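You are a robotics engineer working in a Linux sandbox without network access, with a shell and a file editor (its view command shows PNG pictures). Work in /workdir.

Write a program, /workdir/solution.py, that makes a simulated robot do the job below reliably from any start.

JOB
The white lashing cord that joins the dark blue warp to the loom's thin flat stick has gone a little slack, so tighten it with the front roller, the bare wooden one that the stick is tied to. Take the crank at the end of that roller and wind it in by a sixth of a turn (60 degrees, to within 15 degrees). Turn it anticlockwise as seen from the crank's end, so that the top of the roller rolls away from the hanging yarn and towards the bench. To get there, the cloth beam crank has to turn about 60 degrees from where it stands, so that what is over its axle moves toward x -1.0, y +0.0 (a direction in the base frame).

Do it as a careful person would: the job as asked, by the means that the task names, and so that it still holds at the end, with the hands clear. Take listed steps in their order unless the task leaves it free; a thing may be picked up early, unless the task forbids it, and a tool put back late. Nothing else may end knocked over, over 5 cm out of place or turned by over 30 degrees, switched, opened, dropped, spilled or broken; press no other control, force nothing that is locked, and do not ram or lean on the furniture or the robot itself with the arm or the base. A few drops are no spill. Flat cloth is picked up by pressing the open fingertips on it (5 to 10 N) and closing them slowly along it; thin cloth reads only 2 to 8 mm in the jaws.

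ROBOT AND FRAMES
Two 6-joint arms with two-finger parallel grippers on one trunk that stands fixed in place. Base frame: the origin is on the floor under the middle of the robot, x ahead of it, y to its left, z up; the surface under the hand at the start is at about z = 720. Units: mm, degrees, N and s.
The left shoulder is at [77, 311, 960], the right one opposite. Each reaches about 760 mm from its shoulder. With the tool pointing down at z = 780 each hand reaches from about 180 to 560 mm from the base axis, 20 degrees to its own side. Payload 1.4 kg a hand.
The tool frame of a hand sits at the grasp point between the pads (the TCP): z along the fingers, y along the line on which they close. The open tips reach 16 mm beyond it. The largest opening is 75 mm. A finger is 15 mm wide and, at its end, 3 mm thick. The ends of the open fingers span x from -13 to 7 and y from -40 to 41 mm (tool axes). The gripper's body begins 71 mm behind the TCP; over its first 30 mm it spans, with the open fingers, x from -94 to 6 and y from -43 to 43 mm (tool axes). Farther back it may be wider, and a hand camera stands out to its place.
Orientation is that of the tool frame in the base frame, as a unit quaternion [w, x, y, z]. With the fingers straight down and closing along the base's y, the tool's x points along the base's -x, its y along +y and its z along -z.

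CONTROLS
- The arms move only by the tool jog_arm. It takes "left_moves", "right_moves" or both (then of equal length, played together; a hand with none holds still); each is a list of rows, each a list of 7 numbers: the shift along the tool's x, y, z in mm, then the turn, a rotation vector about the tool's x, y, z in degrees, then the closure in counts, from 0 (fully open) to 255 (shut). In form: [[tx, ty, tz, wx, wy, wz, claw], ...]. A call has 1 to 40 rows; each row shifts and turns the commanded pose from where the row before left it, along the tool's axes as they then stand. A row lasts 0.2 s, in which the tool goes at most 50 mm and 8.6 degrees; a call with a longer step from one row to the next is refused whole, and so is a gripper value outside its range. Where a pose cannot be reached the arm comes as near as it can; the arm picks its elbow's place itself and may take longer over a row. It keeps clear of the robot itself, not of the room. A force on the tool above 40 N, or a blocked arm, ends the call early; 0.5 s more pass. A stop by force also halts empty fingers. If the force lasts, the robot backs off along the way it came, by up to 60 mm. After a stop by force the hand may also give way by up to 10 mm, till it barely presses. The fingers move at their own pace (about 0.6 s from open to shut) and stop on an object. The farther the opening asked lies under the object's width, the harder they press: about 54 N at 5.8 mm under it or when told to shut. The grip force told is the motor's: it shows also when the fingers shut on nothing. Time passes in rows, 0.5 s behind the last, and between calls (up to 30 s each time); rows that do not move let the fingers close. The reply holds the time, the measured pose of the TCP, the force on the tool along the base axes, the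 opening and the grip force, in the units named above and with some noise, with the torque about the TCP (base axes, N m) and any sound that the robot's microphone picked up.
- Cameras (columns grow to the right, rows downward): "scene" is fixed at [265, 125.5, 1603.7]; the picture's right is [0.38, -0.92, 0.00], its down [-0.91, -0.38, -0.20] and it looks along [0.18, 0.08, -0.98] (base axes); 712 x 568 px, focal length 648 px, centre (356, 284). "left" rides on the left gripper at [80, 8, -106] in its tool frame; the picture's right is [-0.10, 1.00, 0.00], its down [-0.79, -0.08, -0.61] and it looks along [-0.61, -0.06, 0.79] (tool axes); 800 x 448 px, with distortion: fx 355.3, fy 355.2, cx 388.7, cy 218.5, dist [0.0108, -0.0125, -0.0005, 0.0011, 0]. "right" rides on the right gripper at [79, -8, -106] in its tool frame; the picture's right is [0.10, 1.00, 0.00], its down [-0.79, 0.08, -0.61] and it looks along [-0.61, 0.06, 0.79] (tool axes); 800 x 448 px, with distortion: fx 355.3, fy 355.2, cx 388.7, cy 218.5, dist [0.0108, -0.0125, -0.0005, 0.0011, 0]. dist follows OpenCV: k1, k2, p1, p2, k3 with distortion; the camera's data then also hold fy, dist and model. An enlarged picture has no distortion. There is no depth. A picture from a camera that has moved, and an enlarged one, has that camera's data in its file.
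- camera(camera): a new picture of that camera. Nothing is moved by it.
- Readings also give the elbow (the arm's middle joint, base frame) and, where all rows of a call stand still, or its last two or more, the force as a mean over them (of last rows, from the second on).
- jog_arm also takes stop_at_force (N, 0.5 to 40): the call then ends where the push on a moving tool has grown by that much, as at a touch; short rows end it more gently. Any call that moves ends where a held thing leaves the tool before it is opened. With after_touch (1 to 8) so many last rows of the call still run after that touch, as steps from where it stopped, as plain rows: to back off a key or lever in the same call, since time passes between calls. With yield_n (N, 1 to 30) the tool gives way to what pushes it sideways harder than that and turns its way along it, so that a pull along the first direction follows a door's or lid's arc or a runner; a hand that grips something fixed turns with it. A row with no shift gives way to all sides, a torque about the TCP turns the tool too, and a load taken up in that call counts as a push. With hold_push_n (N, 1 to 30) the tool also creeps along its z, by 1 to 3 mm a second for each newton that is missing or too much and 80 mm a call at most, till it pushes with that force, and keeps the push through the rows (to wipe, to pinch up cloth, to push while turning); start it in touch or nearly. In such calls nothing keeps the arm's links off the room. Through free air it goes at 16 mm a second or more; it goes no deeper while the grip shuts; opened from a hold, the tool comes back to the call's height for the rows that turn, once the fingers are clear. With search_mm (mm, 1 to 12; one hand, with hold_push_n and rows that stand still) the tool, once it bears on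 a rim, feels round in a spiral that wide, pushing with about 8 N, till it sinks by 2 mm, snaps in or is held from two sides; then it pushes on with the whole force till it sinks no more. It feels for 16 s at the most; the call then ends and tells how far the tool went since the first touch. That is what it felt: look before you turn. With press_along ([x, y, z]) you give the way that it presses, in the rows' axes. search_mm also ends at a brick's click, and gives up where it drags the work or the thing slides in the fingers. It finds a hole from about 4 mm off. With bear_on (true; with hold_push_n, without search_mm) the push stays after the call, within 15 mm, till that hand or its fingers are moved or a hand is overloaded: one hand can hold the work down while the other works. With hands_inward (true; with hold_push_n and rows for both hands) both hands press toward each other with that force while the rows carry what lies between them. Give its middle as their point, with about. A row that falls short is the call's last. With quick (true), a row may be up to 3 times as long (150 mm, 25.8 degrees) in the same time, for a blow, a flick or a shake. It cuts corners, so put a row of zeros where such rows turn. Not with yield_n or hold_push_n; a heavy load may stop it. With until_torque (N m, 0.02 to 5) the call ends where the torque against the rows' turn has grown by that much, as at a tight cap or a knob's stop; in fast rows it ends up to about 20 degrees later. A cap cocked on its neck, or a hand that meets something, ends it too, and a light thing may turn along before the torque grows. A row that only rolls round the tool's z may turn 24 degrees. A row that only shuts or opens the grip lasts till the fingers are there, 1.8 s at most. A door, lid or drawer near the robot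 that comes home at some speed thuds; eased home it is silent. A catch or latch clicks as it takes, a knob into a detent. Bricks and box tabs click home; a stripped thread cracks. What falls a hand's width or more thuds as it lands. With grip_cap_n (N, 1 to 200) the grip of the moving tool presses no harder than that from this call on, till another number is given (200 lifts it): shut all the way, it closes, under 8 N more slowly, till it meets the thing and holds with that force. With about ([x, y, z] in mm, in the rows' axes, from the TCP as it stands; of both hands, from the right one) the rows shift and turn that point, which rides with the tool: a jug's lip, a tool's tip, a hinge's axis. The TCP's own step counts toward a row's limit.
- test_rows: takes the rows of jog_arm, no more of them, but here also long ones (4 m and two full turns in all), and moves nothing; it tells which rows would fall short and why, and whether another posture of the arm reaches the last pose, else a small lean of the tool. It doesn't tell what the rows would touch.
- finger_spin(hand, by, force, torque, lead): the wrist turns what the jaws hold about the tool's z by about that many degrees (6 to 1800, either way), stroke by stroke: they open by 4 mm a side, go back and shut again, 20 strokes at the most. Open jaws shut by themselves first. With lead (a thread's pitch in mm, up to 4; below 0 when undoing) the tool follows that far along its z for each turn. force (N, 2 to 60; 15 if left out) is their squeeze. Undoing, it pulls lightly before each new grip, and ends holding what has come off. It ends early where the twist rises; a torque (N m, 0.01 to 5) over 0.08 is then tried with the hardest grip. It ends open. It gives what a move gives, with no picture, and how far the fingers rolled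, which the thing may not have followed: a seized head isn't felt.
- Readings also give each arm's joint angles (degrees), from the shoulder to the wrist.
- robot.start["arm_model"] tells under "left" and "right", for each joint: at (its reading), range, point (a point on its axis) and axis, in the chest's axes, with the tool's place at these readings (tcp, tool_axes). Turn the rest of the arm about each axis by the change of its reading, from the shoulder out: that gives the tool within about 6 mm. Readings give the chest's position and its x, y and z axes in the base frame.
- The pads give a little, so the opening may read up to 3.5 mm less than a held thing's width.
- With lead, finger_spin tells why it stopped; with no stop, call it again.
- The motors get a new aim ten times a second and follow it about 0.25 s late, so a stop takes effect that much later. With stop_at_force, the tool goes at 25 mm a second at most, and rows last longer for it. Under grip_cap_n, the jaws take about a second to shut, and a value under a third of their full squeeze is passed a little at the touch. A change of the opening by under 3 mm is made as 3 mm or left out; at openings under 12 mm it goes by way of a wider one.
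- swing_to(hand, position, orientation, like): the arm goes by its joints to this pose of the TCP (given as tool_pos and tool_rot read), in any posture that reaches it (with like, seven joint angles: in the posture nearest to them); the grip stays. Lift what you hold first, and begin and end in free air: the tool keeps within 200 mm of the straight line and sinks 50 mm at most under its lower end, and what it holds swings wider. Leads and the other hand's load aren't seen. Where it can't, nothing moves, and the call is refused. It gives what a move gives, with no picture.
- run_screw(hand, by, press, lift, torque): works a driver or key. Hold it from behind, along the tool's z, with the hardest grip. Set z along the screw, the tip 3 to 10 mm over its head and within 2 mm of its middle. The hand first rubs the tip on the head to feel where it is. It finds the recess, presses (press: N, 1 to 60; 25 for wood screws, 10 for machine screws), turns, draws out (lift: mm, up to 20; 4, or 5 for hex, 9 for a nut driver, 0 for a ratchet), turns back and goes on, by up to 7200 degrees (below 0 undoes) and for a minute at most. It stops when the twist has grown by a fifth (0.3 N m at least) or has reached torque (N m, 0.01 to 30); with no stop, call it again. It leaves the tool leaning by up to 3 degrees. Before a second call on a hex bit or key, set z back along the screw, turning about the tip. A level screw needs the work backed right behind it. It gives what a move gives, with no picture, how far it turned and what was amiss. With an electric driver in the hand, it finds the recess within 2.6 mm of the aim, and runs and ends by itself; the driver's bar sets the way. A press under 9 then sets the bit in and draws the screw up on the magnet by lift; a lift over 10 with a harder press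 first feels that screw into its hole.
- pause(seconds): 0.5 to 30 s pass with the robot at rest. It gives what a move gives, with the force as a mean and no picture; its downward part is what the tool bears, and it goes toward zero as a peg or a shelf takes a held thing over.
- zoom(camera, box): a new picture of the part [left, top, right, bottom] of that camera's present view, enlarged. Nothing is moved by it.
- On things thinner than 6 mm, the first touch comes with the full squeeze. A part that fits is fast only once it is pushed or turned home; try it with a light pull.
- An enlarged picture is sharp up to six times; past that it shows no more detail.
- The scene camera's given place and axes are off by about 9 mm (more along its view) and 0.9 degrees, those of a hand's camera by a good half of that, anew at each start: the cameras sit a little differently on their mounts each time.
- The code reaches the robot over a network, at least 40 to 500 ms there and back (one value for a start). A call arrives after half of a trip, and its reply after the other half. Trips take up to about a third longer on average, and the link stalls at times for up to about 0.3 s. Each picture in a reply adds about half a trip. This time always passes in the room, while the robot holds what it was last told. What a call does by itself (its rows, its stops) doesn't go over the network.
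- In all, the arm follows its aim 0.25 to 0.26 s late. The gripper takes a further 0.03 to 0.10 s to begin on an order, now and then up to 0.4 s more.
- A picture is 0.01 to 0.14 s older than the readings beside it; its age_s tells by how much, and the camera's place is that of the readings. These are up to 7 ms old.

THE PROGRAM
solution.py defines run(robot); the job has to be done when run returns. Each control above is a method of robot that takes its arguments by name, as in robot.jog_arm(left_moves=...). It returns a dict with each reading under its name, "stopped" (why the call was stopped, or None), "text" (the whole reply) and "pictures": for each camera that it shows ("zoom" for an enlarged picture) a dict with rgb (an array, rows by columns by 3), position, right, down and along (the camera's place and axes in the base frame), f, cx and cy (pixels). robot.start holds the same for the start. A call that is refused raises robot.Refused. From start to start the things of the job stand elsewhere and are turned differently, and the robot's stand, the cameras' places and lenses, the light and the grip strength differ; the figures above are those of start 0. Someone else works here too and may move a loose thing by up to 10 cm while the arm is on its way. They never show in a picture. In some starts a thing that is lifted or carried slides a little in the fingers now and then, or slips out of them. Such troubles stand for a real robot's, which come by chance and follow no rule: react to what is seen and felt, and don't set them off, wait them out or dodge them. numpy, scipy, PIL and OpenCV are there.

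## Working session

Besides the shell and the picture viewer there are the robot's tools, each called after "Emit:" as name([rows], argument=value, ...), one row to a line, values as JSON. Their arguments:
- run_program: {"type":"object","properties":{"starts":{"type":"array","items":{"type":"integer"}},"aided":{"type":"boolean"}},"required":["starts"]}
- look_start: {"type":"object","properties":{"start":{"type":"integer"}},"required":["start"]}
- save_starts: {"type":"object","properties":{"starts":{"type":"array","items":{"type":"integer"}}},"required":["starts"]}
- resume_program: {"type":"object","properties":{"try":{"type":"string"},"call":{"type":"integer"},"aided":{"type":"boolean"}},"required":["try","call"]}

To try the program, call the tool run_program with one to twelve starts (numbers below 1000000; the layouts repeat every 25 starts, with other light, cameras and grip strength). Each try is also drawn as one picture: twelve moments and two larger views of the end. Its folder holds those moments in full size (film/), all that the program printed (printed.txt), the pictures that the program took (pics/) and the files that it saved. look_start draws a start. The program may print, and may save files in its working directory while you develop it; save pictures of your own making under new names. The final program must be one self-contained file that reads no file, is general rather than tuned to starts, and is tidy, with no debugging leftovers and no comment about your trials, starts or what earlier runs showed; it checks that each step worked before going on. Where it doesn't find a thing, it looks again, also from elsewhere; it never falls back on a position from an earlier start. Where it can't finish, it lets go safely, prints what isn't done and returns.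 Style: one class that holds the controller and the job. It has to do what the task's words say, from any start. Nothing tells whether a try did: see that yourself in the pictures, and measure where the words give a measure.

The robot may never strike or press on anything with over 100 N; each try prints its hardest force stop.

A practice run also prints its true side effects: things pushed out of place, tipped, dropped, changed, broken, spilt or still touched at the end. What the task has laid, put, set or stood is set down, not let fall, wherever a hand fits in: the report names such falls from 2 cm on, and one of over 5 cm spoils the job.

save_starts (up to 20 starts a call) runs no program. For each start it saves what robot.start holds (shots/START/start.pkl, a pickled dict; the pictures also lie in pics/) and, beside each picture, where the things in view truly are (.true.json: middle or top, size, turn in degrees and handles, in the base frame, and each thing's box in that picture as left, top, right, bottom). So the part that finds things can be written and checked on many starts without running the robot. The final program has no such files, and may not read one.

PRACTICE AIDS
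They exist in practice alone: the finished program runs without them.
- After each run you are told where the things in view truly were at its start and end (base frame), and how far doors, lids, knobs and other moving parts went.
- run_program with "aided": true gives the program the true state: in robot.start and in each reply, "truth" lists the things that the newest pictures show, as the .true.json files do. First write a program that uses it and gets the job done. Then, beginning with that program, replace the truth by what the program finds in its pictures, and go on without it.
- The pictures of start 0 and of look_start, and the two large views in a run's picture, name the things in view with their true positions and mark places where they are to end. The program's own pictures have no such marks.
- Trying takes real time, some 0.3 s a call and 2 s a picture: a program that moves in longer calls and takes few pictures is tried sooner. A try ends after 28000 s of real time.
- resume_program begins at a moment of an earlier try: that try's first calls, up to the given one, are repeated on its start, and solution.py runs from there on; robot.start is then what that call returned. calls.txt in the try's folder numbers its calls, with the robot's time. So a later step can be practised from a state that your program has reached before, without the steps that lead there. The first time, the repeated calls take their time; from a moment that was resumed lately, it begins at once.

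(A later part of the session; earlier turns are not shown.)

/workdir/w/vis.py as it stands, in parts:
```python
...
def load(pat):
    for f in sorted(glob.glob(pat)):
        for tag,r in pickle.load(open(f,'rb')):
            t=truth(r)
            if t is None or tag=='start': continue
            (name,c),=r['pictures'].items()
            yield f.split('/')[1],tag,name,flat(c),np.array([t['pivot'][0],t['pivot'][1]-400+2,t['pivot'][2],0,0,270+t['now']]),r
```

```bash
cd /workdir && cat w/dbg.py && cat w/kin.py && cat w/t9.py && ls runs
```

```text
import pickle, time
np.set_printoptions(precision=1, suppress=True, linewidth=220)
class Dbg(CrankWinder):
    log = []
    now = None
    def __init__(self, robot):
        me = self
        class P:
            Refused = robot.Refused; start = robot.start
            def __getattr__(s, name):
                def call(**k):
                    r = getattr(robot, name)(**k); me.truth(r)
                    return r
                return call
        self.truth(robot.start)
        super().__init__(P())
    def truth(self, reply):
        t = reply.get('truth', []); t = t if isinstance(t, list) else t.get('things', [])
        for a in t:
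            if 'crank' in a['name']: self.now = a['now']; self.true = np.array([a['pivot'][0], a['pivot'][1]-398, a['pivot'][2], 0, 0, 270+a['now']])
    def note(self, reply):
        self.reply = reply
        return super().note(reply)
    def jog(self, rows, **o):
        ok = super().jog(rows, **o); r = self.reply
        rel = self.rot.T @ (self.peg()-self.pos) if self.crank is not None else None
        print('  jog', len(rows), 't', r['time_s'], 'sum', np.array(rows)[:, :6].sum(0), 'pos', self.pos, 'dip %.1f' % np.degrees(np.arctan2(-self.rot[2, 2], self.rot[0, 2])), 'el', r['right_joint angles'][3], 'F', r['right_ft_force'], 'gap', self.gap, 'rel', rel, 'now', self.now, r['stopped'] or '', [l for l in r['text'].split('\n') if 'reach' in l or 'sound' in l] or '')
        return ok
    def refine(self, view, pose):
        r = super().refine(view, pose); self.fits.append(r); return r
    def fit(self, view, guess, reach, turns):
        self.fits = []; t = time.process_time()
        p = super().fit(view, guess, reach, turns)
        b = max(self.fits, key=lambda f: sum(f[1]))
        print('FIT', 'ok' if p is not None else 'FAIL', b[0], np.round(np.array(b[1])*100), 'd', b[0]-guess, 'n', len(self.fits), 'err', (b[0]-self.true) if self.now is not None else '', 'rel', self.rot.T @ (self.place(b[0], [THROW, 0, PEG_BELLY])-self.pos), 'cpu %.1f' % (time.process_time()-t))
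        self.log.append(dict(view={k: v for k, v in view.items() if k not in ('rgb', 'tone')}, pic=self.pic, guess=guess.copy(), reach=reach, turns=list(turns), best=b, ok=p is not None, now=self.now, claw=self.claw, pos=self.pos, rot=self.rot))
        return p
    def prepare(self, picture, camera):
        self.pic = (picture, camera); return super().prepare(picture, camera)
    def calibrate(self, view):
        r = super().calibrate(view); print('calibrate', r, self.camera_shift); return r
    def choose_dip(self, t):
        super().choose_dip(t); print('dip', self.dip)
    def wind(self):
        print('WIND'); super().wind(); print('WOUND', self.turned(), self.now)
    def let_go(self):
        print('LETGO'); super().let_go(); print('.\n'*0, end='')
def run(robot):
    w = Dbg(robot)
    import contextlib, io
    buf = io.StringIO()
    try:
        with contextlib.redirect_stdout(buf): w.run()
    finally:
        open('trace.txt', 'w').write(buf.getvalue()); print(buf.getvalue().splitlines()[-1], 'fails', buf.getvalue().count('FAIL'), 'grips', buf.getvalue().count('WIND'))
        pickle.dump(dict(log=w.log, shift=w.camera_shift), open('log.pkl', 'wb'))
import numpy as np, pickle
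from scipy.spatial.transform import Rotation as Rot
from scipy.optimize import least_squares
def fk(m,q,chest=np.array([0,0,960.])):
    R=np.eye(3);t=np.zeros(3);pts=[]
    for a,p,q0,qi in zip(m['axis'],m['point'],m['at'],q):
        a=np.array(a);p=np.array(p)
        pts.append(R@p+t+chest)
        if np.linalg.norm(a)<.5: continue
        Ri=Rot.from_rotvec(a/np.linalg.norm(a)*np.radians(qi-q0)).as_matrix()
        t=R@(p-Ri@p)+t;R=R@Ri
    return R@np.array(m['tcp'])+t+chest,R@np.array(m['tool_axes']).T,pts
def ik(m,p,R,q0=None):
    idx=[0,1,3,4,5,6];rg=np.array(m['range'])[idx]
    q0=np.array(m['at'] if q0 is None else q0,float)
    def res(x):
        q=np.zeros(7);q[idx]=x
        pp,RR,_=fk(m,q)
        return np.r_[pp-p,200*Rot.from_matrix(RR@R.T).as_rotvec()]
    s=least_squares(res,np.clip(q0[idx],rg[:,0]+.1,rg[:,1]-.1),bounds=(rg[:,0],rg[:,1]))
    q=np.zeros(7);q[idx]=s.x
    return q,np.linalg.norm(s.fun)
def frame(dip,lean,side=1):
    # dip: below level in the x-z plane; lean: toward +y; side=1: camera toward -y
    d,l=np.radians([dip,lean])
    u=np.array([np.cos(d),0,-np.sin(d)]);a=np.array([0,1.,0])
    z=np.cos(l)*u+np.sin(l)*a
    x=side*(np.sin(l)*u-np.cos(l)*a)
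    return np.c_[x,np.cross(z,x),z]
if __name__=='__main__':
    m=pickle.load(open('shots/0/start.pkl','rb'))['arm_model']['right']
    np.set_printoptions(precision=0,suppress=True,linewidth=200)
    for p in ([619,-70,653],[650,-20,638],[700,-20,636]):
      for side in (1,-1):
        print(p,side)
        for lean in (0,10,20,30,40):
            o=[]
            for dip in (20,30,35,40,45,50,60,70):
                q,e=ik(m,np.array(p,float),frame(dip,lean,side),[25,80,0,40,0,90,0])
                o.append(f'{dip}:e{e:.0f} el{q[3]:.0f} r{q[6]:.0f}')
            print('  lean',lean,' | '.join(o))
import sys;sys.path.insert(0,'w')
from kin import *
m=pickle.load(open('shots/0/start.pkl','rb'))['arm_model']['right']
print(m)
for p in ([700,-26,634],[700,-76,634],[650,-26,634]):
    for lean in (4,8,12,16,20,25):
        best=None
        for dip in range(30,62):
            q,e=ik(m,np.array(p,float),frame(dip,lean,-1),[25,80,0,40,0,90,100])
            if e<.5: best=(dip,q.round())
        print(p,lean,best)
002_start1
004_start0
005_start0
006_start11
006_start17
006_start22
006_start4
006_start6
006_start8
007_start0
008_start0
008_start6
009_start0
009_start6
010_start26
010_start31
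010_start33
010_start36
010_start39
010_start41
010_start42
010_start47
```

```bash
cd /workdir && cut -c1-260 runs/010_start31/trace.txt | head -70; ls runs/010_start31; cat runs/010_start31/printed.txt
```

```text
calibrate True [-1.7 -0.1  2.1]
FIT ok [703.4  16.8 658.7   0.4   0.9 209.5] [100. 100.] d [  4.2  -1.1 -13.4   0.4   0.9  -0.5] n 6 err [13.4 14.8 -6.3  0.4  0.9 -0.5] rel [-281.1  211.6  260.6] cpu 0.4
  jog 17 t 6.0 sum [ -1.3 218.2 205.1 -37.9 -26.7  82.5] pos [604.2   3.5 795.2] dip 48.3 el 81.0 F [-4.0, -3.1, 2.5] gap 75.0 rel [-41.1 -40.1 159. ] now -60.0  
FIT ok [695.4  16.2 681.    2.9  -0.9 212. ] [94. 89.] d [-7.9 -0.6 22.4  2.5 -1.8  2.5] n 6 err [ 5.4 14.2 16.   2.9 -0.9  2. ] rel [-37.4 -33.  138.7] cpu 0.2
  jog 9 t 8.9 sum [-36.9 -33.4  93.8  -0.3  -0.4   0.1] pos [647.2 -17.9 701.6] dip 47.6 el 65.4 F [-7.5, -2.9, 4.1] gap 75.0 rel [-1.4 -3.3 44.4] now -60.0  
FIT ok [691.1   8.7 682.    2.8  -0.6 214.5] [100.  98.] d [-4.3 -7.5  1.  -0.2  0.3  2.5] n 6 err [ 1.1  6.7 17.   2.8 -0.6  4.5] rel [-8.5 -5.8 40.9] cpu 0.1
dip 42
  jog 5 t 11.6 sum [-8.7 -8.5 22.6 -5.6  0.5 -1.1] pos [656.6 -20.6 679.4] dip 42.4 el 64.4 F [-8.6, -3.3, 5.7] gap 75.0 rel [-3.1  0.5 18.8] now -60.0  
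  jog 1 t 12.4 sum [-3.   0.4  0.8 -0.4 -0.4 -0.1] pos [659.6 -22.7 681. ] dip 41.5 el 64.4 F [0.8, 2.0, -1.3] gap 75.0 rel [-0.8 -3.  17.9] now -60.0  
FIT ok [689.4   6.9 682.5   2.8  -0.5 213.5] [100.  95.] d [-1.6 -1.8  0.5  0.   0.1 -1. ] n 6 err [-0.6  4.9 17.5  2.8 -0.5  3.5] rel [-2.4 -3.6 15.8] cpu 0.2
  jog 3 t 14.1 sum [-2.3 -3.5 13.8  0.5 -0.1  0.1] pos [669.3 -25.2 669.6] dip 41.2 el 59.0 F [-11.4, -4.6, 7.2] gap 75.0 rel [ 2.2 -1.5  1.4] now -60.0  
  jog 1 t 14.9 sum [ 2.2 -1.5 -0.6  0.8  0.1  0. ] pos [667.9 -24.9 667.8] dip 42.2 el 58.0 F [-3.2, -1.3, 2.9] gap 75.0 rel [1.9 0.8 1.2] now -60.0  
FIT ok [687.9   7.8 682.2   2.9  -0.3 213.6] [100. 100.] d [-1.5  0.9 -0.3  0.1  0.2  0.1] n 6 err [-2.1  5.8 17.2  2.9 -0.3  3.6] rel [ 2.9 -0.4  0.5] cpu 0.2
WIND
  jog 3 t 20.4 sum [0 0 0 0 0 0] pos [668.  -24.1 667.4] dip 42.4 el 57.7 F [1.6, 0.5, 0.5] gap 18.5 rel [ 2.1 -0.2  0.1] now -60.0  
  jog 3 t 22.1 sum [ 0.2 -0.9  8.1  0.   0.   0. ] pos [671.2 -23.  663.3] dip 42.8 el 54.4 F [-9.9, -4.8, 6.5] gap 18.2 rel [ 1.7  0.6 -5.1] now -51.6  
FIT ok [688.5   8.1 682.1   2.8  -0.3 222.4] [100.  96.] d [ 0.6  0.3 -0.1 -0.1  0.1 -0.2] n 6 err [-1.5  6.1 17.1  2.8 -0.3  4. ] rel [ 1.5  0.5 -1. ] cpu 0.2
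  jog 3 t 24.3 sum [0.1 0.2 8.1 0.  0.  0. ] pos [680.2 -22.6 659.1] dip 42.5 el 48.5 F [-5.4, -2.2, 5.0] gap 18.0 rel [  2.4  -2.5 -10.4] now -36.7  
FIT ok [690.3   8.4 683.4   2.8  -0.3 238.6] [97. 95.] d [ 1.8  0.4  1.3  0.  -0.  -0.3] n 6 err [ 0.3  6.4 18.4  2.8 -0.3  5.3] rel [ 2.   0.  -3.2] cpu 0.2
  jog 3 t 26.5 sum [-0.8  4.1  7.2  0.   0.   0. ] pos [688.5 -22.7 656.9] dip 42.2 el 42.4 F [-8.3, -4.1, 6.5] gap 17.8 rel [  3.1  -3.9 -10.8] now -25.4  
FIT ok [693.2   8.  684.9   3.   -0.3 249.4] [94. 97.] d [ 2.9 -0.5  1.5  0.2  0.  -3.7] n 6 err [ 3.2  6.  19.9  3.  -0.3  4.8] rel [ 2.   0.3 -5.3] cpu 0.2
  jog 3 t 28.9 sum [-1.   4.4  6.   0.   0.   0. ] pos [695.7 -21.6 657.4] dip 42.5 el 35.0 F [0.3, 0.5, 0.7] gap 17.6 rel [  1.6  -5.  -10.4] now -18.0  
FIT ok [696.3   8.8 686.9   3.   -0.3 256.8] [94. 97.] d [ 3.2  0.9  2.   0.   0.  -4.1] n 6 err [ 6.3  6.8 21.9  3.  -0.3  4.8] rel [ 2.  -0.  -6.5] cpu 0.2
  jog 2 t 30.3 sum [0.6 4.8 3.  0.  0.  0. ] pos [700.9 -21.8 657.8] dip 42.6 el 28.5 F [-9.1, -4.4, 7.0] gap 17.6 rel [  2.7  -3.8 -10. ] now -14.0  
FIT ok [699.3   8.6 688.3   3.   -0.2 260.8] [89. 97.] d [ 3.  -0.2  1.4 -0.1  0.  -4.6] n 6 err [ 9.3  6.6 23.3  3.  -0.2  4.8] rel [ 2.1  0.2 -7.4] cpu 0.2
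  jog 2 t 31.8 sum [-0.6  3.2  2.   0.   0.   0. ] pos [704.9 -22.1 658.7] dip 42.5 el 22.3 F [-5.9, -1.4, 5.3] gap 17.6 rel [ 2.7 -3.2 -9.7] now -12.1  
FIT ok [702.2   8.5 689.9   2.9  -0.3 262.7] [90. 97.] d [ 2.9 -0.1  1.6 -0.  -0.  -4.5] n 6 err [12.2  6.5 24.9  2.9 -0.3  4.8] rel [ 2.3  0.4 -8. ] cpu 0.2
  jog 2 t 33.2 sum [-0.6  3.   1.4  0.   0.   0. ] pos [706.5 -23.  659.6] dip 42.4 el 19.5 F [2.6, 0.8, 0.8] gap 17.6 rel [ 3.3 -1.4 -8.5] now -12.0  
FIT ok [703.6   7.8 689.8   2.9  -0.3 263. ] [90. 97.] d [ 1.4 -0.7 -0.   0.  -0.1 -2. ] n 6 err [13.6  5.8 24.8  2.9 -0.3  5. ] rel [ 2.4 -0.4 -7.4] cpu 0.2
  jog 1 t 34.5 sum [-1.1  2.3  1.6  0.   0.   0. ] pos [706.3 -23.  659.1] dip 42.4 el 19.5 F [1.1, -0.5, 1.4] gap 17.6 rel [ 2.4  0.1 -7.6] now -12.0  ['right hand out of reach, approached as far as the arm can: row 1 (row 1: the arm is stretched; short by 3.
FIT ok [703.7   7.7 689.7   2.9  -0.3 263. ] [ 90. 100.] d [ 0.  -0.  -0.1 -0.   0.   0.1] n 6 err [13.7  5.7 24.7  2.9 -0.3  5. ] rel [ 2.4  0.  -7.5] cpu 0.2
  jog 1 t 35.8 sum [-0.2  0.7  2.5  0.   0.   0. ] pos [706.2 -22.7 656.7] dip 42.3 el 16.5 F [-2.2, -0.8, 4.2] gap 17.6 rel [ 2.3  1.9 -9.1] now -11.8  
FIT ok [703.6   7.8 687.9   3.   -0.4 263. ] [91. 97.] d [-0.   0.  -1.8  0.  -0.1 -1. ] n 6 err [13.6  5.8 22.9  3.  -0.4  4.8] rel [ 2.2  0.5 -7.9] cpu 0.2
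  jog 2 t 37.0 sum [-0.  -0.9  3.3  0.   0.   0. ] pos [706.3 -22.7 656.9] dip 42.3 el 16.5 F [-1.0, -0.5, 2.4] gap 17.6 rel [ 2.2  0.2 -7.9] now -11.8  ['right hand out of reach, approached as far as the arm can: row 1 (row 1: the arm is stretched; short by 4
FIT ok [703.6   7.8 688.    3.   -0.4 263.1] [ 90. 100.] d [-0.   0.   0.1  0.  -0.   0.1] n 6 err [13.6  5.8 23.   3.  -0.4  4.9] rel [ 2.2  0.3 -7.9] cpu 0.2
  jog 1 t 38.2 sum [-0.2  1.3  2.1  0.   0.   0. ] pos [707.1 -23.4 658.4] dip 42.3 el 16.5 F [0.1, 0.8, 1.6] gap 17.6 rel [ 2.9 -1.3 -7.4] now -11.8  
FIT ok [704.3   7.2 688.9   2.9  -0.4 263.1] [90. 93.] d [ 0.7 -0.6  0.9 -0.1 -0.  -0.7] n 6 err [14.3  5.2 23.9  2.9 -0.4  4.9] rel [ 2.2 -0.2 -7.6] cpu 0.2
  jog 2 t 39.5 sum [-0.8  2.6  1.4  0.   0.   0. ] pos [707.1 -23.4 658.4] dip 42.3 el 16.5 F [0.0, -0.2, 2.2] gap 17.6 rel [ 2.2 -0.2 -7.6] now -11.8  ['right hand out of reach, approached as far as the arm can: row 1 (row 1: the arm is stretched; short by 4.
FIT ok [704.3   7.2 688.9   3.   -0.4 263.1] [88. 97.] d [-0.   0.   0.   0.1  0.   0. ] n 6 err [14.3  5.2 23.9  3.  -0.4  4.9] rel [ 2.3 -0.2 -7.6] cpu 0.2
WOUND 49.49802884877636 -11.8
LETGO
  jog 3 t 41.5 sum [0 0 0 0 0 0] pos [704.8 -23.  653.7] dip 42.6 el 15.8 F [0.6, -0.4, 0.7] gap 75.0 rel [ 2.1  4.8 -9.1] now -11.8  
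  jog 5 t 43.2 sum [ 2.6 13.7 -5.5  0.   0.   0. ] pos [702.6 -24.7 653.5] dip 43.9 el 18.3 F [-3.0, -1.1, -0.3] gap 75.0 rel [ 3.5  6.3 -7.5] now -11.8  
  jog 5 t 44.8 sum [ -0.    6.3 -12.    0.    0.    0. ] pos [699.7 -25.2 665.1] dip 44.0 el 31.4 F [7.8, 3.5, -5.1] gap 75.0 rel [ 2.8 -0.1  2.6] now -11.8  
  jog 5 t 46.5 sum [  0.   -0.1 -12.    0.    0.    0. ] pos [690.3 -26.8 673.6] dip 44.1 el 43.3 F [9.3, 3.1, -5.4] gap 75.0 rel [ 2.7  0.4 15.3] now -11.8  
  jog 5 t 48.2 sum [  0.    0.4 -12.    0.    0.    0. ] pos [682.8 -28.4 681.4] dip 44.1 el 50.5 F [7.1, 2.8, -4.4] gap 75.0 rel [ 2.9 -0.  26.3] now -11.8  
  jog 5 t 49.8 sum [  0.  -0. -12.   0.   0.   0.] pos [674.  -29.8 690.5] dip 44.3 el 57.2 F [9.6, 4.4, -5.4] gap 75.0 rel [ 2.6 -0.3 39. ] now -11.8  
  jog 2 t 50.9 sum [ 0.  -0.3 -6.   0.   0.   0. ] pos [670.3 -31.2 694.7] dip 44.1 el 60.1 F [6.7, 3.4, -3.6] gap 75.0 rel [ 3.3 -0.9 44.7] now -11.8  
  jog 7 t 52.9 sum [  42.6   40.  -106.2   -2.1    0.4    0.3] pos [617.3  -3.4 800.9] dip 42.0 el 84.2 F [4.8, 1.7, -4.7] gap 75.0 rel [-40.  -46.1 150.1] now -11.8  
FIT ok [696.3  16.  681.5   3.1  -0.7 262.2] [92. 92.] d [-8.   8.8 -7.4  0.2 -0.3 -0.9] n 6 err [ 6.3 14.  16.5  3.1 -0.7  4. ] rel [-31.  -57.3 150. ] cpu 0.1
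  jog 11 t 56.1 sum [-31.  -57.3 105.   -0.   -0.1   0.2] pos [661.6 -16.8 700.8] dip 40.8 el 65.5 F [-9.3, -3.0, 4.9] gap 75.0 rel [ -4.  -13.5  52.7] now -11.8  
  jog 2 t 57.2 sum [ -3.9 -12.6   7.8   1.2  -0.   -0.4] pos [659.9 -19.2 685.7] dip 41.9 el 64.0 F [-4.8, -1.3, 4.7] gap 75.0 rel [-0.3 -0.2 44.6] now -11.8  
FIT ok [689.4   7.7 682.3   2.9  -0.3 261.7] [ 99. 100.] d [-6.9 -8.3  0.9 -0.2  0.4 -0.5] n 6 err [-0.6  5.7 17.3  2.9 -0.3  3.5] rel [-7.9 -4.  37.7] cpu 0.2
dip 48
  jog 4 t 59.3 sum [-7.9 -1.3 19.8  6.  -0.1  0.5] pos [675.7 -22.9 670.9] dip 47.7 el 46.5 F [-13.9, -4.9, 6.1] gap 75.0 rel [-1.1 -1.9 17. ] now -11.8  
FIT ok [693.9   7.3 683.9   2.8  -0.4 261.9] [100.  81.] d [ 4.5 -0.3  1.5 -0.1 -0.1  0.2] n 6 err [ 3.9  5.3 18.9  2.8 -0.4  3.7] rel [-1.8  2.5 18.8] cpu 0.2
  jog 3 t 60.9 sum [-1.8  2.6 16.8  0.3  0.2  0.7] pos [689.8 -23.  660.7] dip 47.9 el 30.9 F [-11.4, -4.9, 5.0] gap 75.0 rel [ 0.7 -1.   2. ] now -11.8  
FIT ok [700.5   6.2 687.7   2.9  -0.6 262.8] [95. 97.] d [ 6.5 -1.1  3.8  0.1 -0.2  0.9] n 6 err [10.5  4.2 22.7  2.9 -0.6  4.6] rel [-0.7  6.5  3.7] cpu 0.2
  jog 2 t 62.4 sum [-0.7  6.5  1.7  0.1  0.2  0.3] pos [695.7 -23.2 664.3] dip 47.8 el 23.6 F [-7.7, -2.5, 3.8] gap 75.0 rel [-0.3 -0.3  2.4] now -11.8  
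FIT ok [703.8   6.2 689.6   2.8  -0.5 263. ] [96. 91.] d [ 3.4 -0.   1.9 -0.1  0.1  0.2] n 6 err [13.8  4.2 24.6  2.8 -0.5  4.8] rel [-0.5  3.6  3.3] cpu 0.2
WIND
  jog 3 t 67.9 sum [0 0 0 0 0 0] pos [699.  -23.3 663.5] dip 46.6 el 22.9 F [5.0, 1.5, -0.5] gap 18.4 rel [0.1 1.7 0.6] now -16.7  
  jog 1 t 68.7 sum [-0.4  1.4  2.   0.   0.   0. ] pos [700.  -23.3 663.5] dip 46.7 el 18.2 F [-0.8, 1.1, -0.8] gap 18.4 rel [ 0.1  1.  -0.1] now -17.2  
FIT ok [704.6   7.4 690.    2.7  -0.3 257.7] [100.  97.] d [ 0.8  1.3  0.5 -0.1  0.2 -7.1] n 6 err [14.6  5.4 25.   2.7 -0.3  4.9] rel [ 1.6  0.6 -1.4] cpu 0.2
  jog 2 t 70.2 sum [-0.3  2.2  3.7  0.   0.   0. ] pos [700.4 -24.  663.3] dip 46.7 el 17.5 F [-0.7, 0.5, -0.2] gap 18.4 rel [ 2.3  0.5 -1.8] now -17.2  
FIT ok [704.9   7.  689.6   2.7  -0.4 257.7] [100.  94.] d [ 0.3 -0.4 -0.4  0.  -0.  -0.8] n 6 err [14.9  5.  24.6  2.7 -0.4  4.9] rel [ 1.8  0.4 -1.3] cpu 0.2
  jog 2 t 71.5 sum [-1.1  2.   3.7  0.   0.   0. ] pos [700.2 -23.7 663.1] dip 46.7 el 17.4 F [-0.4, -0.1, 0.3] gap 18.4 rel [ 1.5  0.7 -1.4] now -17.2  ['right hand out of reach, approached as far as the arm can: row 1 (row 1: the arm is stretched; short by 4
FIT ok [704.8   7.1 689.5   2.7  -0.4 257.7] [100.  94.] d [-0.1  0.1 -0.1 -0.  -0.   0.2] n 6 err [14.8  5.1 24.5  2.7 -0.4  4.9] rel [ 1.6  0.5 -1.4] cpu 0.2
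  jog 2 t 73.0 sum [-0.1  1.7  3.9  0.   0.   0. ] pos [700.2 -23.6 663.1] dip 46.7 el 17.4 F [-1.2, 0.1, 0.4] gap 18.4 rel [ 1.5  0.5 -1.4] now -17.2  ['right hand out of reach, approached as far as the arm can: row 2 (row 2: the arm is stretched; short by 4.
FIT ok [704.8   7.1 689.5   2.7  -0.3 257.6] [100.  97.] d [ 0.  0.  0. -0.  0. -0.] n 6 err [14.8  5.1 24.5  2.7 -0.3  4.8] rel [ 1.5  0.5 -1.4] cpu 0.2
calls.txt
film
film.png
log.pkl
pics
printed.txt
solution.py
trace.txt
The roller is not known to be wound in by a sixth of a turn: the crank stands 45 degrees from where it stood. fails 0 grips 5
```

```bash
cd /workdir && for s in 39 41; do echo == $s; cut -c1-260 runs/010_start$s/trace.txt; done
```

```text
== 39
calibrate True [1.7 4.9 0.4]
FIT ok [671.8   3.2 649.8  -0.5   0.1 208.9] [99. 98.] d [  8.1  -0.6 -17.6  -0.5   0.1  13.9] n 6 err [-18.2   1.2 -15.2  -0.5   0.1  -1.1] rel [-365.3  140.2  348.5] cpu 0.5
  jog 20 t 8.1 sum [-95.  179.2 301.4 -38.6 -27.   82.3] pos [571.4 -10.1 786.7] dip 48.3 el 94.1 F [-0.9, -0.9, 1.2] gap 75.0 rel [-40.7 -39.5 159.2] now -60.0  
FIT ok [693.1  -1.4 644.7  -2.1  -1.  207.4] [98. 90.] d [21.3 -4.6 -5.1 -1.6 -1.1 -1.5] n 6 err [  3.1  -3.4 -20.3  -2.1  -1.   -2.6] rel [-47.5 -26.8 174.8] cpu 0.2
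  jog 12 t 12.3 sum [-47.  -27.2 129.9  -0.3  -0.3   0.4] pos [645.8 -35.4 670.7] dip 47.1 el 66.6 F [-10.7, -4.8, 6.5] gap 75.0 rel [-2.6 -5.7 43.7] now -60.0  
  jog 1 t 13.6 sum [-2.8 -5.1 -1.3  0.9  0.2 -0.2] pos [644.9 -36.1 670.3] dip 47.4 el 66.8 F [0.9, 1.5, -1.5] gap 75.0 rel [-2.  -4.6 44.1] now -60.0  
FIT ok [699.6   2.4 647.9  -1.1  -0.6 203.8] [95. 98.] d [ 6.5  3.8  3.2  1.   0.4 -3.7] n 6 err [  9.6   0.4 -17.1  -1.1  -0.6  -6.2] rel [ 1.7  2.5 45.8] cpu 0.2
dip 36
  jog 5 t 19.3 sum [  1.6  -3.2  27.9 -11.3   0.1  -1.9] pos [659.7 -35.4 645.2] dip 37.1 el 63.8 F [-5.0, -1.2, 4.0] gap 75.0 rel [ 4.7  5.5 18.7] now -60.0  
  jog 2 t 20.6 sum [ 4.7  5.2  0.8 -1.1  0.1 -0.2] pos [663.9 -31.1 648.9] dip 35.9 el 62.5 F [-9.4, -4.3, 6.5] gap 75.0 rel [ 0.6 -0.3 17. ] now -60.0  
FIT ok [700.4   7.  649.6  -1.6  -0.6 208.2] [100.  97.] d [ 0.7  4.6  1.7 -0.5  0.1  4.5] n 6 err [ 10.4   5.  -15.4  -1.6  -0.6  -1.8] rel [ 4.8  0.9 18.8] cpu 0.1
  jog 3 t 22.8 sum [ 4.8  0.9 16.8  0.1 -0.1 -0.1] pos [678.4 -22.7 644.2] dip 35.3 el 52.4 F [-9.5, -5.5, 7.5] gap 75.0 rel [-1.5 -3.9  3.2] now -60.0  
  jog 1 t 23.9 sum [-1.5 -3.8  1.2  0.7 -0.3 -0.1] pos [677.5 -23.8 638.9] dip 35.9 el 51.6 F [-6.6, -2.5, 4.8] gap 75.0 rel [-0.1  1.   1. ] now -60.0  
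FIT ok [700.2   6.7 652.   -1.5  -0.6 207.3] [100. 100.] d [-0.2 -0.2  2.5  0.1 -0.1 -1. ] n 6 err [ 10.2   4.7 -13.   -1.5  -0.6  -2.7] rel [ 0.   3.  -0.9] cpu 0.2
WIND
  jog 3 t 29.3 sum [0 0 0 0 0 0] pos [679.5 -23.6 640.6] dip 35.5 el 51.0 F [-4.6, -1.6, 1.8] gap 18.1 rel [-0.1  0.4 -1.6] now -59.9  
  jog 3 t 30.8 sum [-0.8  0.5  8.4  0.   0.   0. ] pos [684.7 -24.9 635.8] dip 36.0 el 46.3 F [-13.1, -6.3, 8.4] gap 18.0 rel [ 2.1  1.2 -8.4] now -45.3  
FIT ok [699.8   5.8 653.9  -1.   -0.2 220.5] [96. 94.] d [-0.4 -0.9  1.9  0.5  0.5  1. ] n 6 err [  9.8   3.8 -11.1  -1.   -0.2  -4.2] rel [ 0.5  0.6 -4.4] cpu 0.2
  jog 3 t 33.1 sum [-2.3  0.4  8.   0.   0.   0. ] pos [692.9 -25.6 631.3] dip 35.8 el 39.2 F [-12.4, -5.1, 8.6] gap 17.6 rel [  2.4  -0.6 -13.5] now -25.8  
FIT ok [698.4   5.1 657.1  -1.5  -0.7 244. ] [98. 98.] d [-1.4 -0.7  3.2 -0.6 -0.6  7.8] n 6 err [ 8.4  3.1 -7.9 -1.5 -0.7 -0.2] rel [ 0.6  0.9 -7.3] cpu 0.2
  jog 3 t 35.5 sum [-1.7  2.9  6.4  0.   0.   0. ] pos [700.4 -27.3 630.1] dip 36.0 el 31.0 F [-16.4, -6.1, 11.1] gap 17.3 rel [  3.1  -2.5 -13.8] now -8.9  
FIT ok [697.1   4.3 659.9  -1.4  -0.7 260.5] [100.  91.] d [-1.4 -0.8  2.9  0.2  0.   3.7] n 6 err [ 7.1  2.3 -5.1 -1.4 -0.7 -1.1] rel [  1.7   1.1 -10.2] cpu 0.2
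  jog 2 t 37.6 sum [-1.9  2.3  0.5  0.   0.   0. ] pos [701.3 -27.9 630.7] dip 36.0 el 30.9 F [7.7, 2.0, -1.4] gap 17.2 rel [  2.4   0.  -10.5] now -8.4  
FIT ok [697.5   2.9 660.2  -1.3  -0.8 260.4] [100.  94.] d [ 0.5 -1.4  0.3  0.  -0.1 -1.2] n 6 err [ 7.5  0.9 -4.8 -1.3 -0.8 -1.2] rel [  1.    0.5 -10.4] cpu 0.2
  jog 1 t 39.6 sum [-0.7  1.3  1.   0.   0.   0. ] pos [701.6 -28.2 630.4] dip 36.1 el 30.4 F [-12.1, -5.0, 7.3] gap 17.3 rel [  1.4   0.5 -10.8] now -7.9  
FIT ok [697.6   2.8 660.3  -1.3  -0.8 260.8] [99. 94.] d [ 0.1 -0.1  0.1 -0.  -0.  -0.3] n 6 err [ 7.6  0.8 -4.7 -1.3 -0.8 -1.3] rel [  1.3   0.7 -10.7] cpu 0.2
  jog 1 t 41.6 sum [-0.4  0.3  1.4  0.   0.   0. ] pos [703.7 -29.4 630.3] dip 36.1 el 28.3 F [-14.5, -5.4, 11.3] gap 17.2 rel [  2.7  -0.4 -12.3] now -4.3  
FIT ok [697.5   2.1 660.8  -1.4  -0.8 264.4] [ 99. 100.] d [-0.1 -0.7  0.5 -0.  -0.   0. ] n 6 err [ 7.5  0.1 -4.2 -1.4 -0.8 -1.6] rel [  1.9   0.7 -11.5] cpu 0.2
WOUND 57.11445116673363 -4.0
LETGO
  jog 3 t 44.3 sum [0 0 0 0 0 0] pos [703.5 -27.6 631.4] dip 36.1 el 27.9 F [-3.2, -1.4, 3.1] gap 75.0 rel [  0.1  -0.1 -10.9] now -4.0  
  jog 5 t 46.2 sum [ 2.5 14.3 -3.9  0.   0.   0. ] pos [701.6 -28.1 628.1] dip 37.2 el 26.9 F [4.1, 2.2, -3.7] gap 75.0 rel [  0.6   3.5 -11.3] now -4.0  
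  jog 5 t 48.1 sum [ -0.    3.5 -12.    0.    0.    0. ] pos [692.5 -30.1 635.2] dip 37.9 el 40.2 F [13.2, 4.7, -9.4] gap 75.0 rel [1.  3.3 0.3] now -4.0  
  jog 5 t 50.0 sum [  0.    3.3 -12.    0.    0.    0. ] pos [685.5 -31.9 645.1] dip 37.8 el 48.7 F [6.6, 2.1, -5.6] gap 75.0 rel [ 1.3 -0.2 12.1] now -4.0  
  jog 5 t 52.0 sum [  0.   -0.2 -12.    0.    0.    0. ] pos [676.6 -34.8 652.1] dip 38.0 el 56.2 F [10.4, 5.1, -8.5] gap 75.0 rel [ 2.6 -0.2 23.7] now -4.0  
  jog 5 t 53.9 sum [ -0.   -0.2 -12.    0.    0.    0. ] pos [667.3 -36.3 658.4] dip 37.9 el 62.3 F [7.5, 2.4, -5.6] gap 75.0 rel [ 2.6  0.5 35. ] now -4.0  
  jog 4 t 55.5 sum [ -0.    0.5 -10.    0.    0.    0. ] pos [659.8 -37.3 665.2] dip 37.8 el 67.2 F [5.1, 2.1, -3.9] gap 75.0 rel [ 2.2 -0.3 45.1] now -4.0  
  jog 6 t 57.6 sum [  41.1   45.2 -100.9   -1.8    0.2    0.7] pos [604.3  -8.  772.5] dip 35.1 el 93.7 F [5.6, 2.4, -3.5] gap 75.0 rel [-42.8 -58.  146.9] now -4.0  
  jog 1 t 58.8 sum [-2.5 -7.4  2.8  0.9 -0.2 -0.3] pos [603.2  -9.2 770.1] dip 35.6 el 93.9 F [0.8, 0.0, -0.4] gap 75.0 rel [-40.9 -54.4 147.1] now -4.0  
FIT ok [695.7  -0.6 645.1  -1.6  -1.2 264.2] [88. 96.] d [ -1.7  -2.7 -15.7  -0.2  -0.3  -0.1] n 6 err [  5.7  -2.6 -19.9  -1.6  -1.2  -1.8] rel [-44.8 -68.3 154.1] cpu 0.2
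The front roller is wound in by 57 degrees.
== 41
calibrate True [0.4 6.9 4.2]
FIT ok [678.9  -7.1 663.6  -0.6   0.1 210. ] [100. 100.] d [ 3.  -1.6 -9.6 -0.6  0.1  0. ] n 6 err [-11.1  -9.1  -1.4  -0.6   0.1   0. ] rel [-356.7  101.3  331.8] cpu 0.5
  jog 18 t 6.0 sum [-113.7  156.6  276.4  -38.2  -27.    82.3] pos [580.  -20.3 799. ] dip 48.2 el 93.1 F [-4.9, -2.8, 2.8] gap 74.9 rel [-40.3 -39.9 157.6] now -60.0  
FIT ok [690.2   8.2 659.1   1.4  -0.6 211.4] [99. 94.] d [11.3 15.3 -4.5  2.  -0.7  1.4] n 6 err [ 0.2  6.2 -5.9  1.4 -0.6  1.4] rel [-26.2 -35.4 171.7] cpu 0.2
  jog 12 t 9.4 sum [-25.9 -35.8 126.7  -0.2  -0.2   0.3] pos [642.4 -26.1 681. ] dip 47.3 el 67.3 F [-6.1, -1.5, 3.2] gap 74.9 rel [-1.6 -4.  44.3] now -60.0  
FIT ok [692.4   1.9 663.3   1.7  -0.2 210.2] [98. 96.] d [ 2.2 -6.3  4.1  0.3  0.4 -1.3] n 6 err [ 2.4 -0.1 -1.7  1.7 -0.2  0.2] rel [-7.6  0.6 41.7] cpu 0.2
dip 40
  jog 5 t 11.8 sum [-7.9 -2.9 23.7 -7.2  0.5 -1.4] pos [656.2 -28.4 660.6] dip 40.7 el 64.7 F [-2.3, 0.3, 3.3] gap 74.9 rel [-2.5  2.2 18.2] now -60.0  
  jog 1 t 12.6 sum [-2.4  2.   0.2 -0.7 -0.5  0.1] pos [660.  -29.1 664.5] dip 39.5 el 64.7 F [-3.9, -2.9, 4.2] gap 74.9 rel [-1.8 -3.6 17.9] now -60.0  
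FIT ok [693.2   0.7 663.3   1.6  -0.1 209.5] [100.  95.] d [ 0.8 -1.3  0.  -0.1  0.1 -0.6] n 6 err [ 3.2 -1.3 -1.7  1.6 -0.1 -0.5] rel [-3.2 -2.8 18.1] cpu 0.1
  jog 3 t 14.1 sum [-3.1 -2.8 16.1  0.5 -0.4 -0.1] pos [671.3 -30.2 653. ] dip 39.6 el 57.3 F [-7.0, -2.4, 4.3] gap 74.9 rel [ 0.3 -1.2  2.4] now -60.0  
FIT ok [693.2   0.1 664.    1.7   0.1 209.5] [97. 98.] d [-0.1 -0.6  0.7  0.1  0.2 -0. ] n 6 err [ 3.2 -1.9 -1.   1.7  0.1 -0.5] rel [-0.3 -0.7  1.9] cpu 0.2
WIND
  jog 3 t 19.4 sum [0 0 0 0 0 0] pos [671.7 -32.5 652.1] dip 39.7 el 57.1 F [-3.8, -0.9, 2.8] gap 18.7 rel [ 2.1 -0.2  1.3] now -60.1  
  jog 3 t 20.6 sum [-3.  -1.7  7.7  0.   0.   0. ] pos [676.1 -32.9 646.8] dip 39.8 el 53.6 F [-6.7, -2.1, 4.1] gap 18.5 rel [ 3.4  1.  -5.3] now -48.3  
FIT ok [693.3   0.1 664.4   1.7   0.1 221.3] [99. 98.] d [ 0.2  0.   0.4  0.1  0.  -0.1] n 6 err [ 3.3 -1.9 -0.6  1.7  0.1 -0.4] rel [ 2.9  0.2 -0.7] cpu 0.2
  jog 3 t 22.6 sum [-1.4 -0.1  8.   0.   0.   0. ] pos [682.7 -33.  641.1] dip 39.8 el 48.3 F [-7.2, -3.5, 4.0] gap 18.0 rel [ 4.2  0.4 -9.3] now -33.3  
FIT ok [692.9  -0.1 664.7   1.6  -0.1 237.4] [90. 98.] d [-0.4 -0.2  0.3 -0.1 -0.2  1. ] n 6 err [ 2.9 -2.1 -0.3  1.6 -0.1  0.7] rel [ 3.4  0.2 -3.4] cpu 0.2
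  jog 3 t 24.2 sum [-1.3  1.4  7.9  0.   0.   0. ] pos [689.1 -33.4 637.4] dip 39.9 el 42.7 F [-9.7, -3.9, 5.7] gap 18.0 rel [  4.7  -1.  -10.5] now -20.3  
FIT ok [693.   -0.4 664.9   1.7  -0.1 250.1] [91. 97.] d [ 0.  -0.3  0.1  0.1  0.1 -0.1] n 6 err [ 3.  -2.4 -0.1  1.7 -0.1  0.4] rel [ 3.8  0.3 -5.4] cpu 0.2
  jog 2 t 26.0 sum [-1.2  1.8  5.3  0.   0.   0. ] pos [694.9 -33.3 635.4] dip 40.0 el 36.9 F [-6.3, -2.4, 4.5] gap 17.8 rel [  4.5  -1.9 -11.1] now -9.4  
FIT ok [693.   -0.6 665.1   1.8  -0.1 259.9] [ 99. 100.] d [ 0.1 -0.2  0.2  0.1  0.  -0.9] n 6 err [ 3.  -2.6  0.1  1.8 -0.1 -0.7] rel [ 3.8  0.  -7.5] cpu 0.2
  jog 1 t 27.1 sum [-0.3  1.1  1.9  0.   0.   0. ] pos [696.6 -33.5 634.7] dip 40.0 el 34.9 F [-10.8, -4.6, 7.1] gap 17.5 rel [ 4.2 -0.5 -9.2] now -6.2  
FIT ok [693.   -0.9 665.    1.8  -0.1 262.9] [100. 100.] d [-0.  -0.3 -0.1 -0.  -0.  -0.2] n 6 err [ 3.  -2.9 -0.   1.8 -0.1 -0.9] rel [ 3.9  0.  -8.2] cpu 0.2
  jog 1 t 28.2 sum [-0.4  0.4  1.3  0.   0.   0. ] pos [698.1 -33.6 634.1] dip 40.0 el 33.3 F [-13.2, -4.8, 6.7] gap 17.5 rel [ 4.2 -0.5 -9.7] now -3.3  
FIT ok [692.8  -0.8 665.1   1.7  -0.1 266.2] [ 99. 100.] d [-0.2  0.   0.1 -0.  -0.   0.4] n 6 err [ 2.8 -2.8  0.1  1.7 -0.1 -0.5] rel [ 4.1  0.3 -8.8] cpu 0.2
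WOUND 56.67822515888449 -3.3
LETGO
  jog 3 t 30.6 sum [0 0 0 0 0 0] pos [698.  -32.7 634.9] dip 39.9 el 33.3 F [-0.8, -0.1, 0.8] gap 74.9 rel [ 3.1 -0.3 -8.4] now -3.3  
  jog 5 t 32.2 sum [ 2.6 14.  -4.8  0.   0.   0. ] pos [700.1 -34.6 637.2] dip 40.3 el 32.3 F [0.6, 1.2, -0.7] gap 74.9 rel [ 5.  -3.4 -8.2] now -3.3  
  jog 5 t 33.8 sum [ -0.   -3.4 -12.    0.    0.    0. ] pos [685.9 -39.4 633.3] dip 41.3 el 44.2 F [7.2, 3.7, -5.6] gap 74.9 rel [8.6 8.8 0.4] now -3.3  
  jog 5 t 35.4 sum [  0.    8.8 -12.    0.    0.    0. ] pos [682.5 -41.2 647.8] dip 41.4 el 50.5 F [11.5, 5.4, -8.3] gap 74.9 rel [ 9.   0.1 12.7] now -3.3  
  jog 5 t 37.0 sum [ -0.    0.1 -12.    0.    0.    0. ] pos [673.  -43.2 656.1] dip 41.5 el 57.8 F [7.0, 2.2, -4.9] gap 74.9 rel [ 9.5  0.3 25.4] now -3.3  
  jog 5 t 38.6 sum [ -0.    0.3 -12.    0.    0.    0. ] pos [665.3 -45.3 664.3] dip 41.4 el 63.4 F [6.4, 2.2, -4.8] gap 74.9 rel [10.1 -0.8 36.8] now -3.3  
  jog 3 t 39.8 sum [-0.  -0.8 -8.2  0.   0.   0. ] pos [658.4 -47.  668.8] dip 41.5 el 67.5 F [5.7, 1.2, -4.3] gap 74.9 rel [10.8  0.4 45.1] now -3.3  
  jog 7 t 41.8 sum [  49.    43.8 -104.2   -1.5    0.9    0.5] pos [606.2  -9.1 779.2] dip 39.0 el 91.1 F [7.7, 3.3, -6.1] gap 74.9 rel [-44.5 -54.4 148.5] now -3.3  
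FIT ok [690.6   7.3 659.8   1.7  -0.3 266.6] [87. 92.] d [-2.2  8.1 -5.3  0.  -0.2  0.4] n 6 err [ 0.6  5.3 -5.2  1.7 -0.3 -0.1] rel [-36.8 -59.9 151.4] cpu 0.2
The front roller is wound in by 57 degrees.
```

```bash
cd /workdir && ls shots/6 shots/6/pics && python3 -c "
import json
d=json.load(open('shots/6/pics/000_scene.true.json'))
print(json.dumps(d)[:3000])
"; ls runs/010_start39/film
```

```text
shots/6:
pics
start.pkl

shots/6/pics:
000_left.json
000_left.png
000_left.true.json
000_right.json
000_right.png
000_right.true.json
000_scene.json
000_scene.png
000_scene.true.json
{"time_s": 0.0, "things": [{"name": "cloth beam crank", "centre": [690.0, 372.0, 665.0], "handles": [[669.0, -20.0, 653.0]], "moves": "turns", "axis": [0.0, -1.0, 0.0], "pivot": [690.0, 400.0, 665.0], "now": -60.0, "shut_open": [0.0, 360.0], "box": [257, 293, 442, 568]}, {"name": "threading hook", "centre": [540.0, -272.0, 724.0], "size": [182.0, 18.0, 9.0], "yaw": -78.0, "tilt": 0, "foot_top_z": [720.0, 729.0], "box": [230, 113, 300, 177]}, {"name": "long wound shuttle", "centre": [465.0, -471.0, 727.0], "size": [560.0, 38.0, 15.0], "yaw": -89.0, "tilt": 0, "foot_top_z": [720.0, 735.0], "box": [196, 0, 332, 157]}, {"name": "weaving comb", "centre": [546.0, -498.0, 725.0], "size": [194.0, 57.0, 10.0], "yaw": -97.0, "tilt": 0, "foot_top_z": [720.0, 730.0], "box": [169, 15, 225, 100]}, {"name": "pick-up stick", "centre": [622.0, -457.0, 722.0], "size": [551.0, 32.0, 5.0], "yaw": -92.0, "tilt": 0, "foot_top_z": [720.0, 725.0], "box": [115, 0, 251, 210]}]}
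00_0s.png
01_1s.png
02_8s.png
03_14s.png
04_19s.png
05_24s.png
06_36s.png
07_42s.png
08_48s.png
09_54s.png
10_59s.png
11_60s.png
```

View /workdir/runs/010_start39/film.png

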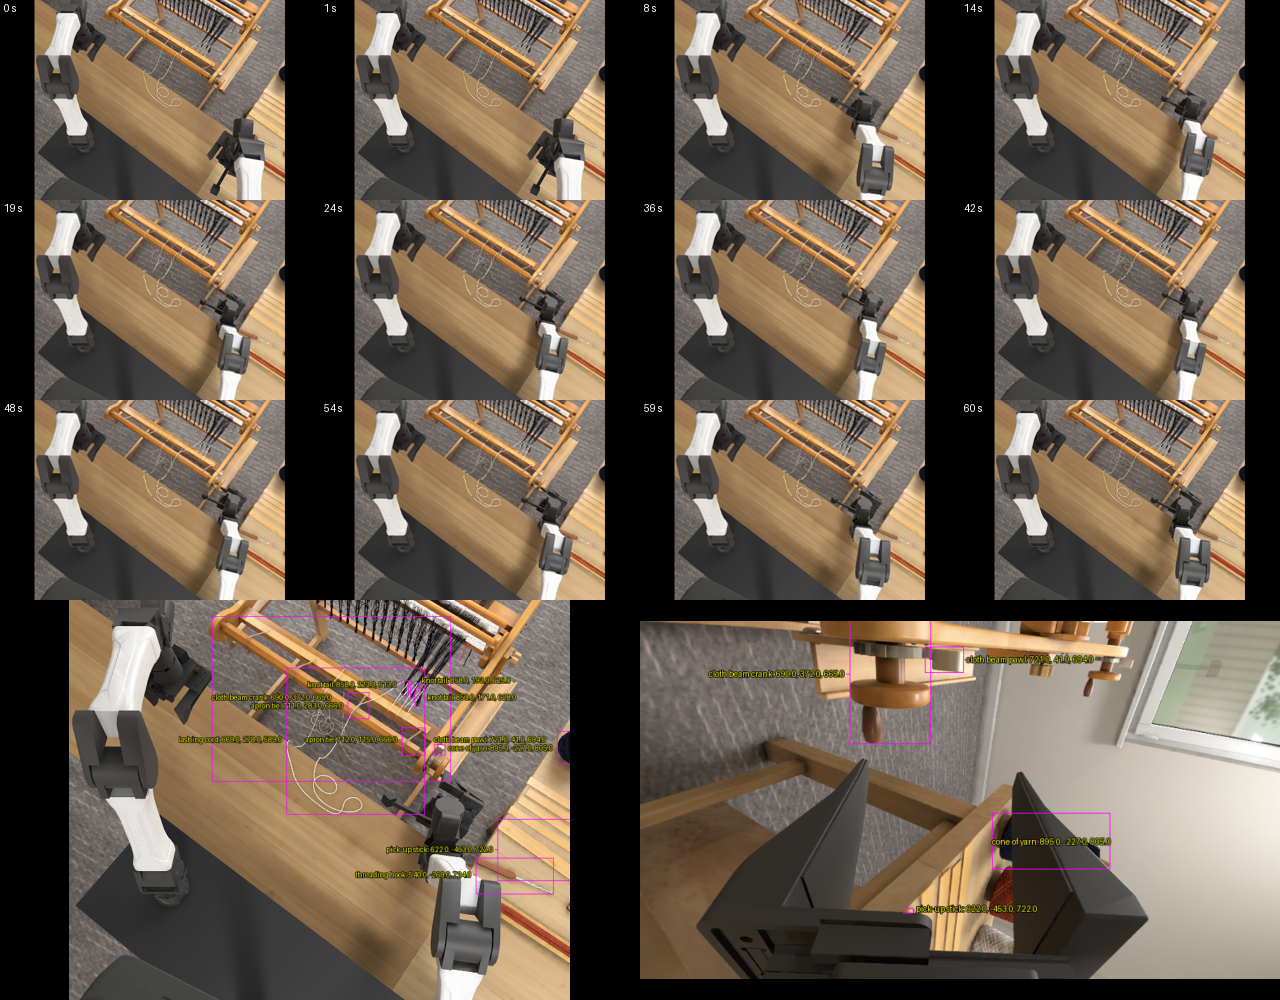

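```bash
cd /workdir && ls -la w/ && grep -il bench w/*.py; cat w/t8.py 2>/dev/null | head -50
```

```text
total 69468
drwxr-xr-x 2 agent agent     4096 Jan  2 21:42 .
drwxr-xr-x 7 agent agent     4096 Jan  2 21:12 ..
-rw-r--r-- 1 agent agent      413 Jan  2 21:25 D.pkl
-rw-r--r-- 1 agent agent  2993158 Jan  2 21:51 a.png
-rw-r--r-- 1 agent agent  2761171 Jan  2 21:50 b.png
-rw-r--r-- 1 agent agent     2878 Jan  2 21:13 base.py
-rw-r--r-- 1 agent agent  3891628 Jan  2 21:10 crops.png
-rw-r--r-- 1 agent agent     3230 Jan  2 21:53 dbg.py
-rw-r--r-- 1 agent agent 53294353 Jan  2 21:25 fits.pkl
-rw-r--r-- 1 agent agent     1844 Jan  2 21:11 kin.py
-rw-r--r-- 1 agent agent  4012217 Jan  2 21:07 m0.png
-rw-r--r-- 1 agent agent  4063233 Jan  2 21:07 m1.png
-rw-r--r-- 1 agent agent      397 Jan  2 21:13 mont.py
-rw-r--r-- 1 agent agent    23670 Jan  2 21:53 sol.py
-rw-r--r-- 1 agent agent      831 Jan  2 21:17 t1.py
-rw-r--r-- 1 agent agent     1083 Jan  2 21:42 t10.py
-rw-r--r-- 1 agent agent      956 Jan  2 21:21 t2.py
-rw-r--r-- 1 agent agent      669 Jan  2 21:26 t3.py
-rw-r--r-- 1 agent agent     1331 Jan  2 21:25 t4.py
-rw-r--r-- 1 agent agent      530 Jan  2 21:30 t5.py
-rw-r--r-- 1 agent agent     1727 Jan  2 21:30 t6.py
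-rw-r--r-- 1 agent agent     1467 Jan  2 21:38 t7.py
-rw-r--r-- 1 agent agent     1050 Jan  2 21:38 t8.py
-rw-r--r-- 1 agent agent      419 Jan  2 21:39 t9.py
-rw-r--r-- 1 agent agent     6541 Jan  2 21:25 vis.py
w/sol.py
import sys;sys.path.insert(0,'w')
from vis import *
import json,time
D=pickle.load(open('w/D.pkl','rb'));ims=[]
for i in (6,14):
    s=pickle.load(open(f'shots/{i}/start.pkl','rb'));c=flat(s['pictures']['scene'])
    t=truth({'truth':json.load(open(f'shots/{i}/pics/000_scene.true.json'))});xt=np.array([t['pivot'][0],t['pivot'][1]-398,t['pivot'][2],0,0,210])
    F=feat(c['rgb'],.7);k=c['f']/((np.array([640,0,670])-c['position'])@c['along']);O=orient(F,k)
    b=search(c,O,xt,D,25,(0,),range(180,260,15));print(b[:3],c['position'],c['f'])
    u,v=proj(c,xt[:3]).astype(int)
    for im in (c['rgb'][...,::-1],np.clip(128+200*(F-F[v-40:v+40,u-40:u+40].mean((0,1))),0,255).astype('u1'),np.dstack([np.clip(255*np.linalg.norm(O,axis=2),0,255).astype('u1')]*3)):
        o=cv2.resize(np.ascontiguousarray(im[v-45:v+45,u-45:u+45]),None,fx=6,fy=6,interpolation=cv2.INTER_CUBIC)
        for q in outline(c,b[0][1],parts(D),4)[4]: cv2.circle(o,tuple(int(z) for z in np.rint((q-[u-45,v-45]+.5)*6)),2,(0,255,0),-1)
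        ims.append(o)
sheet(ims,3,'w/a.png')
```

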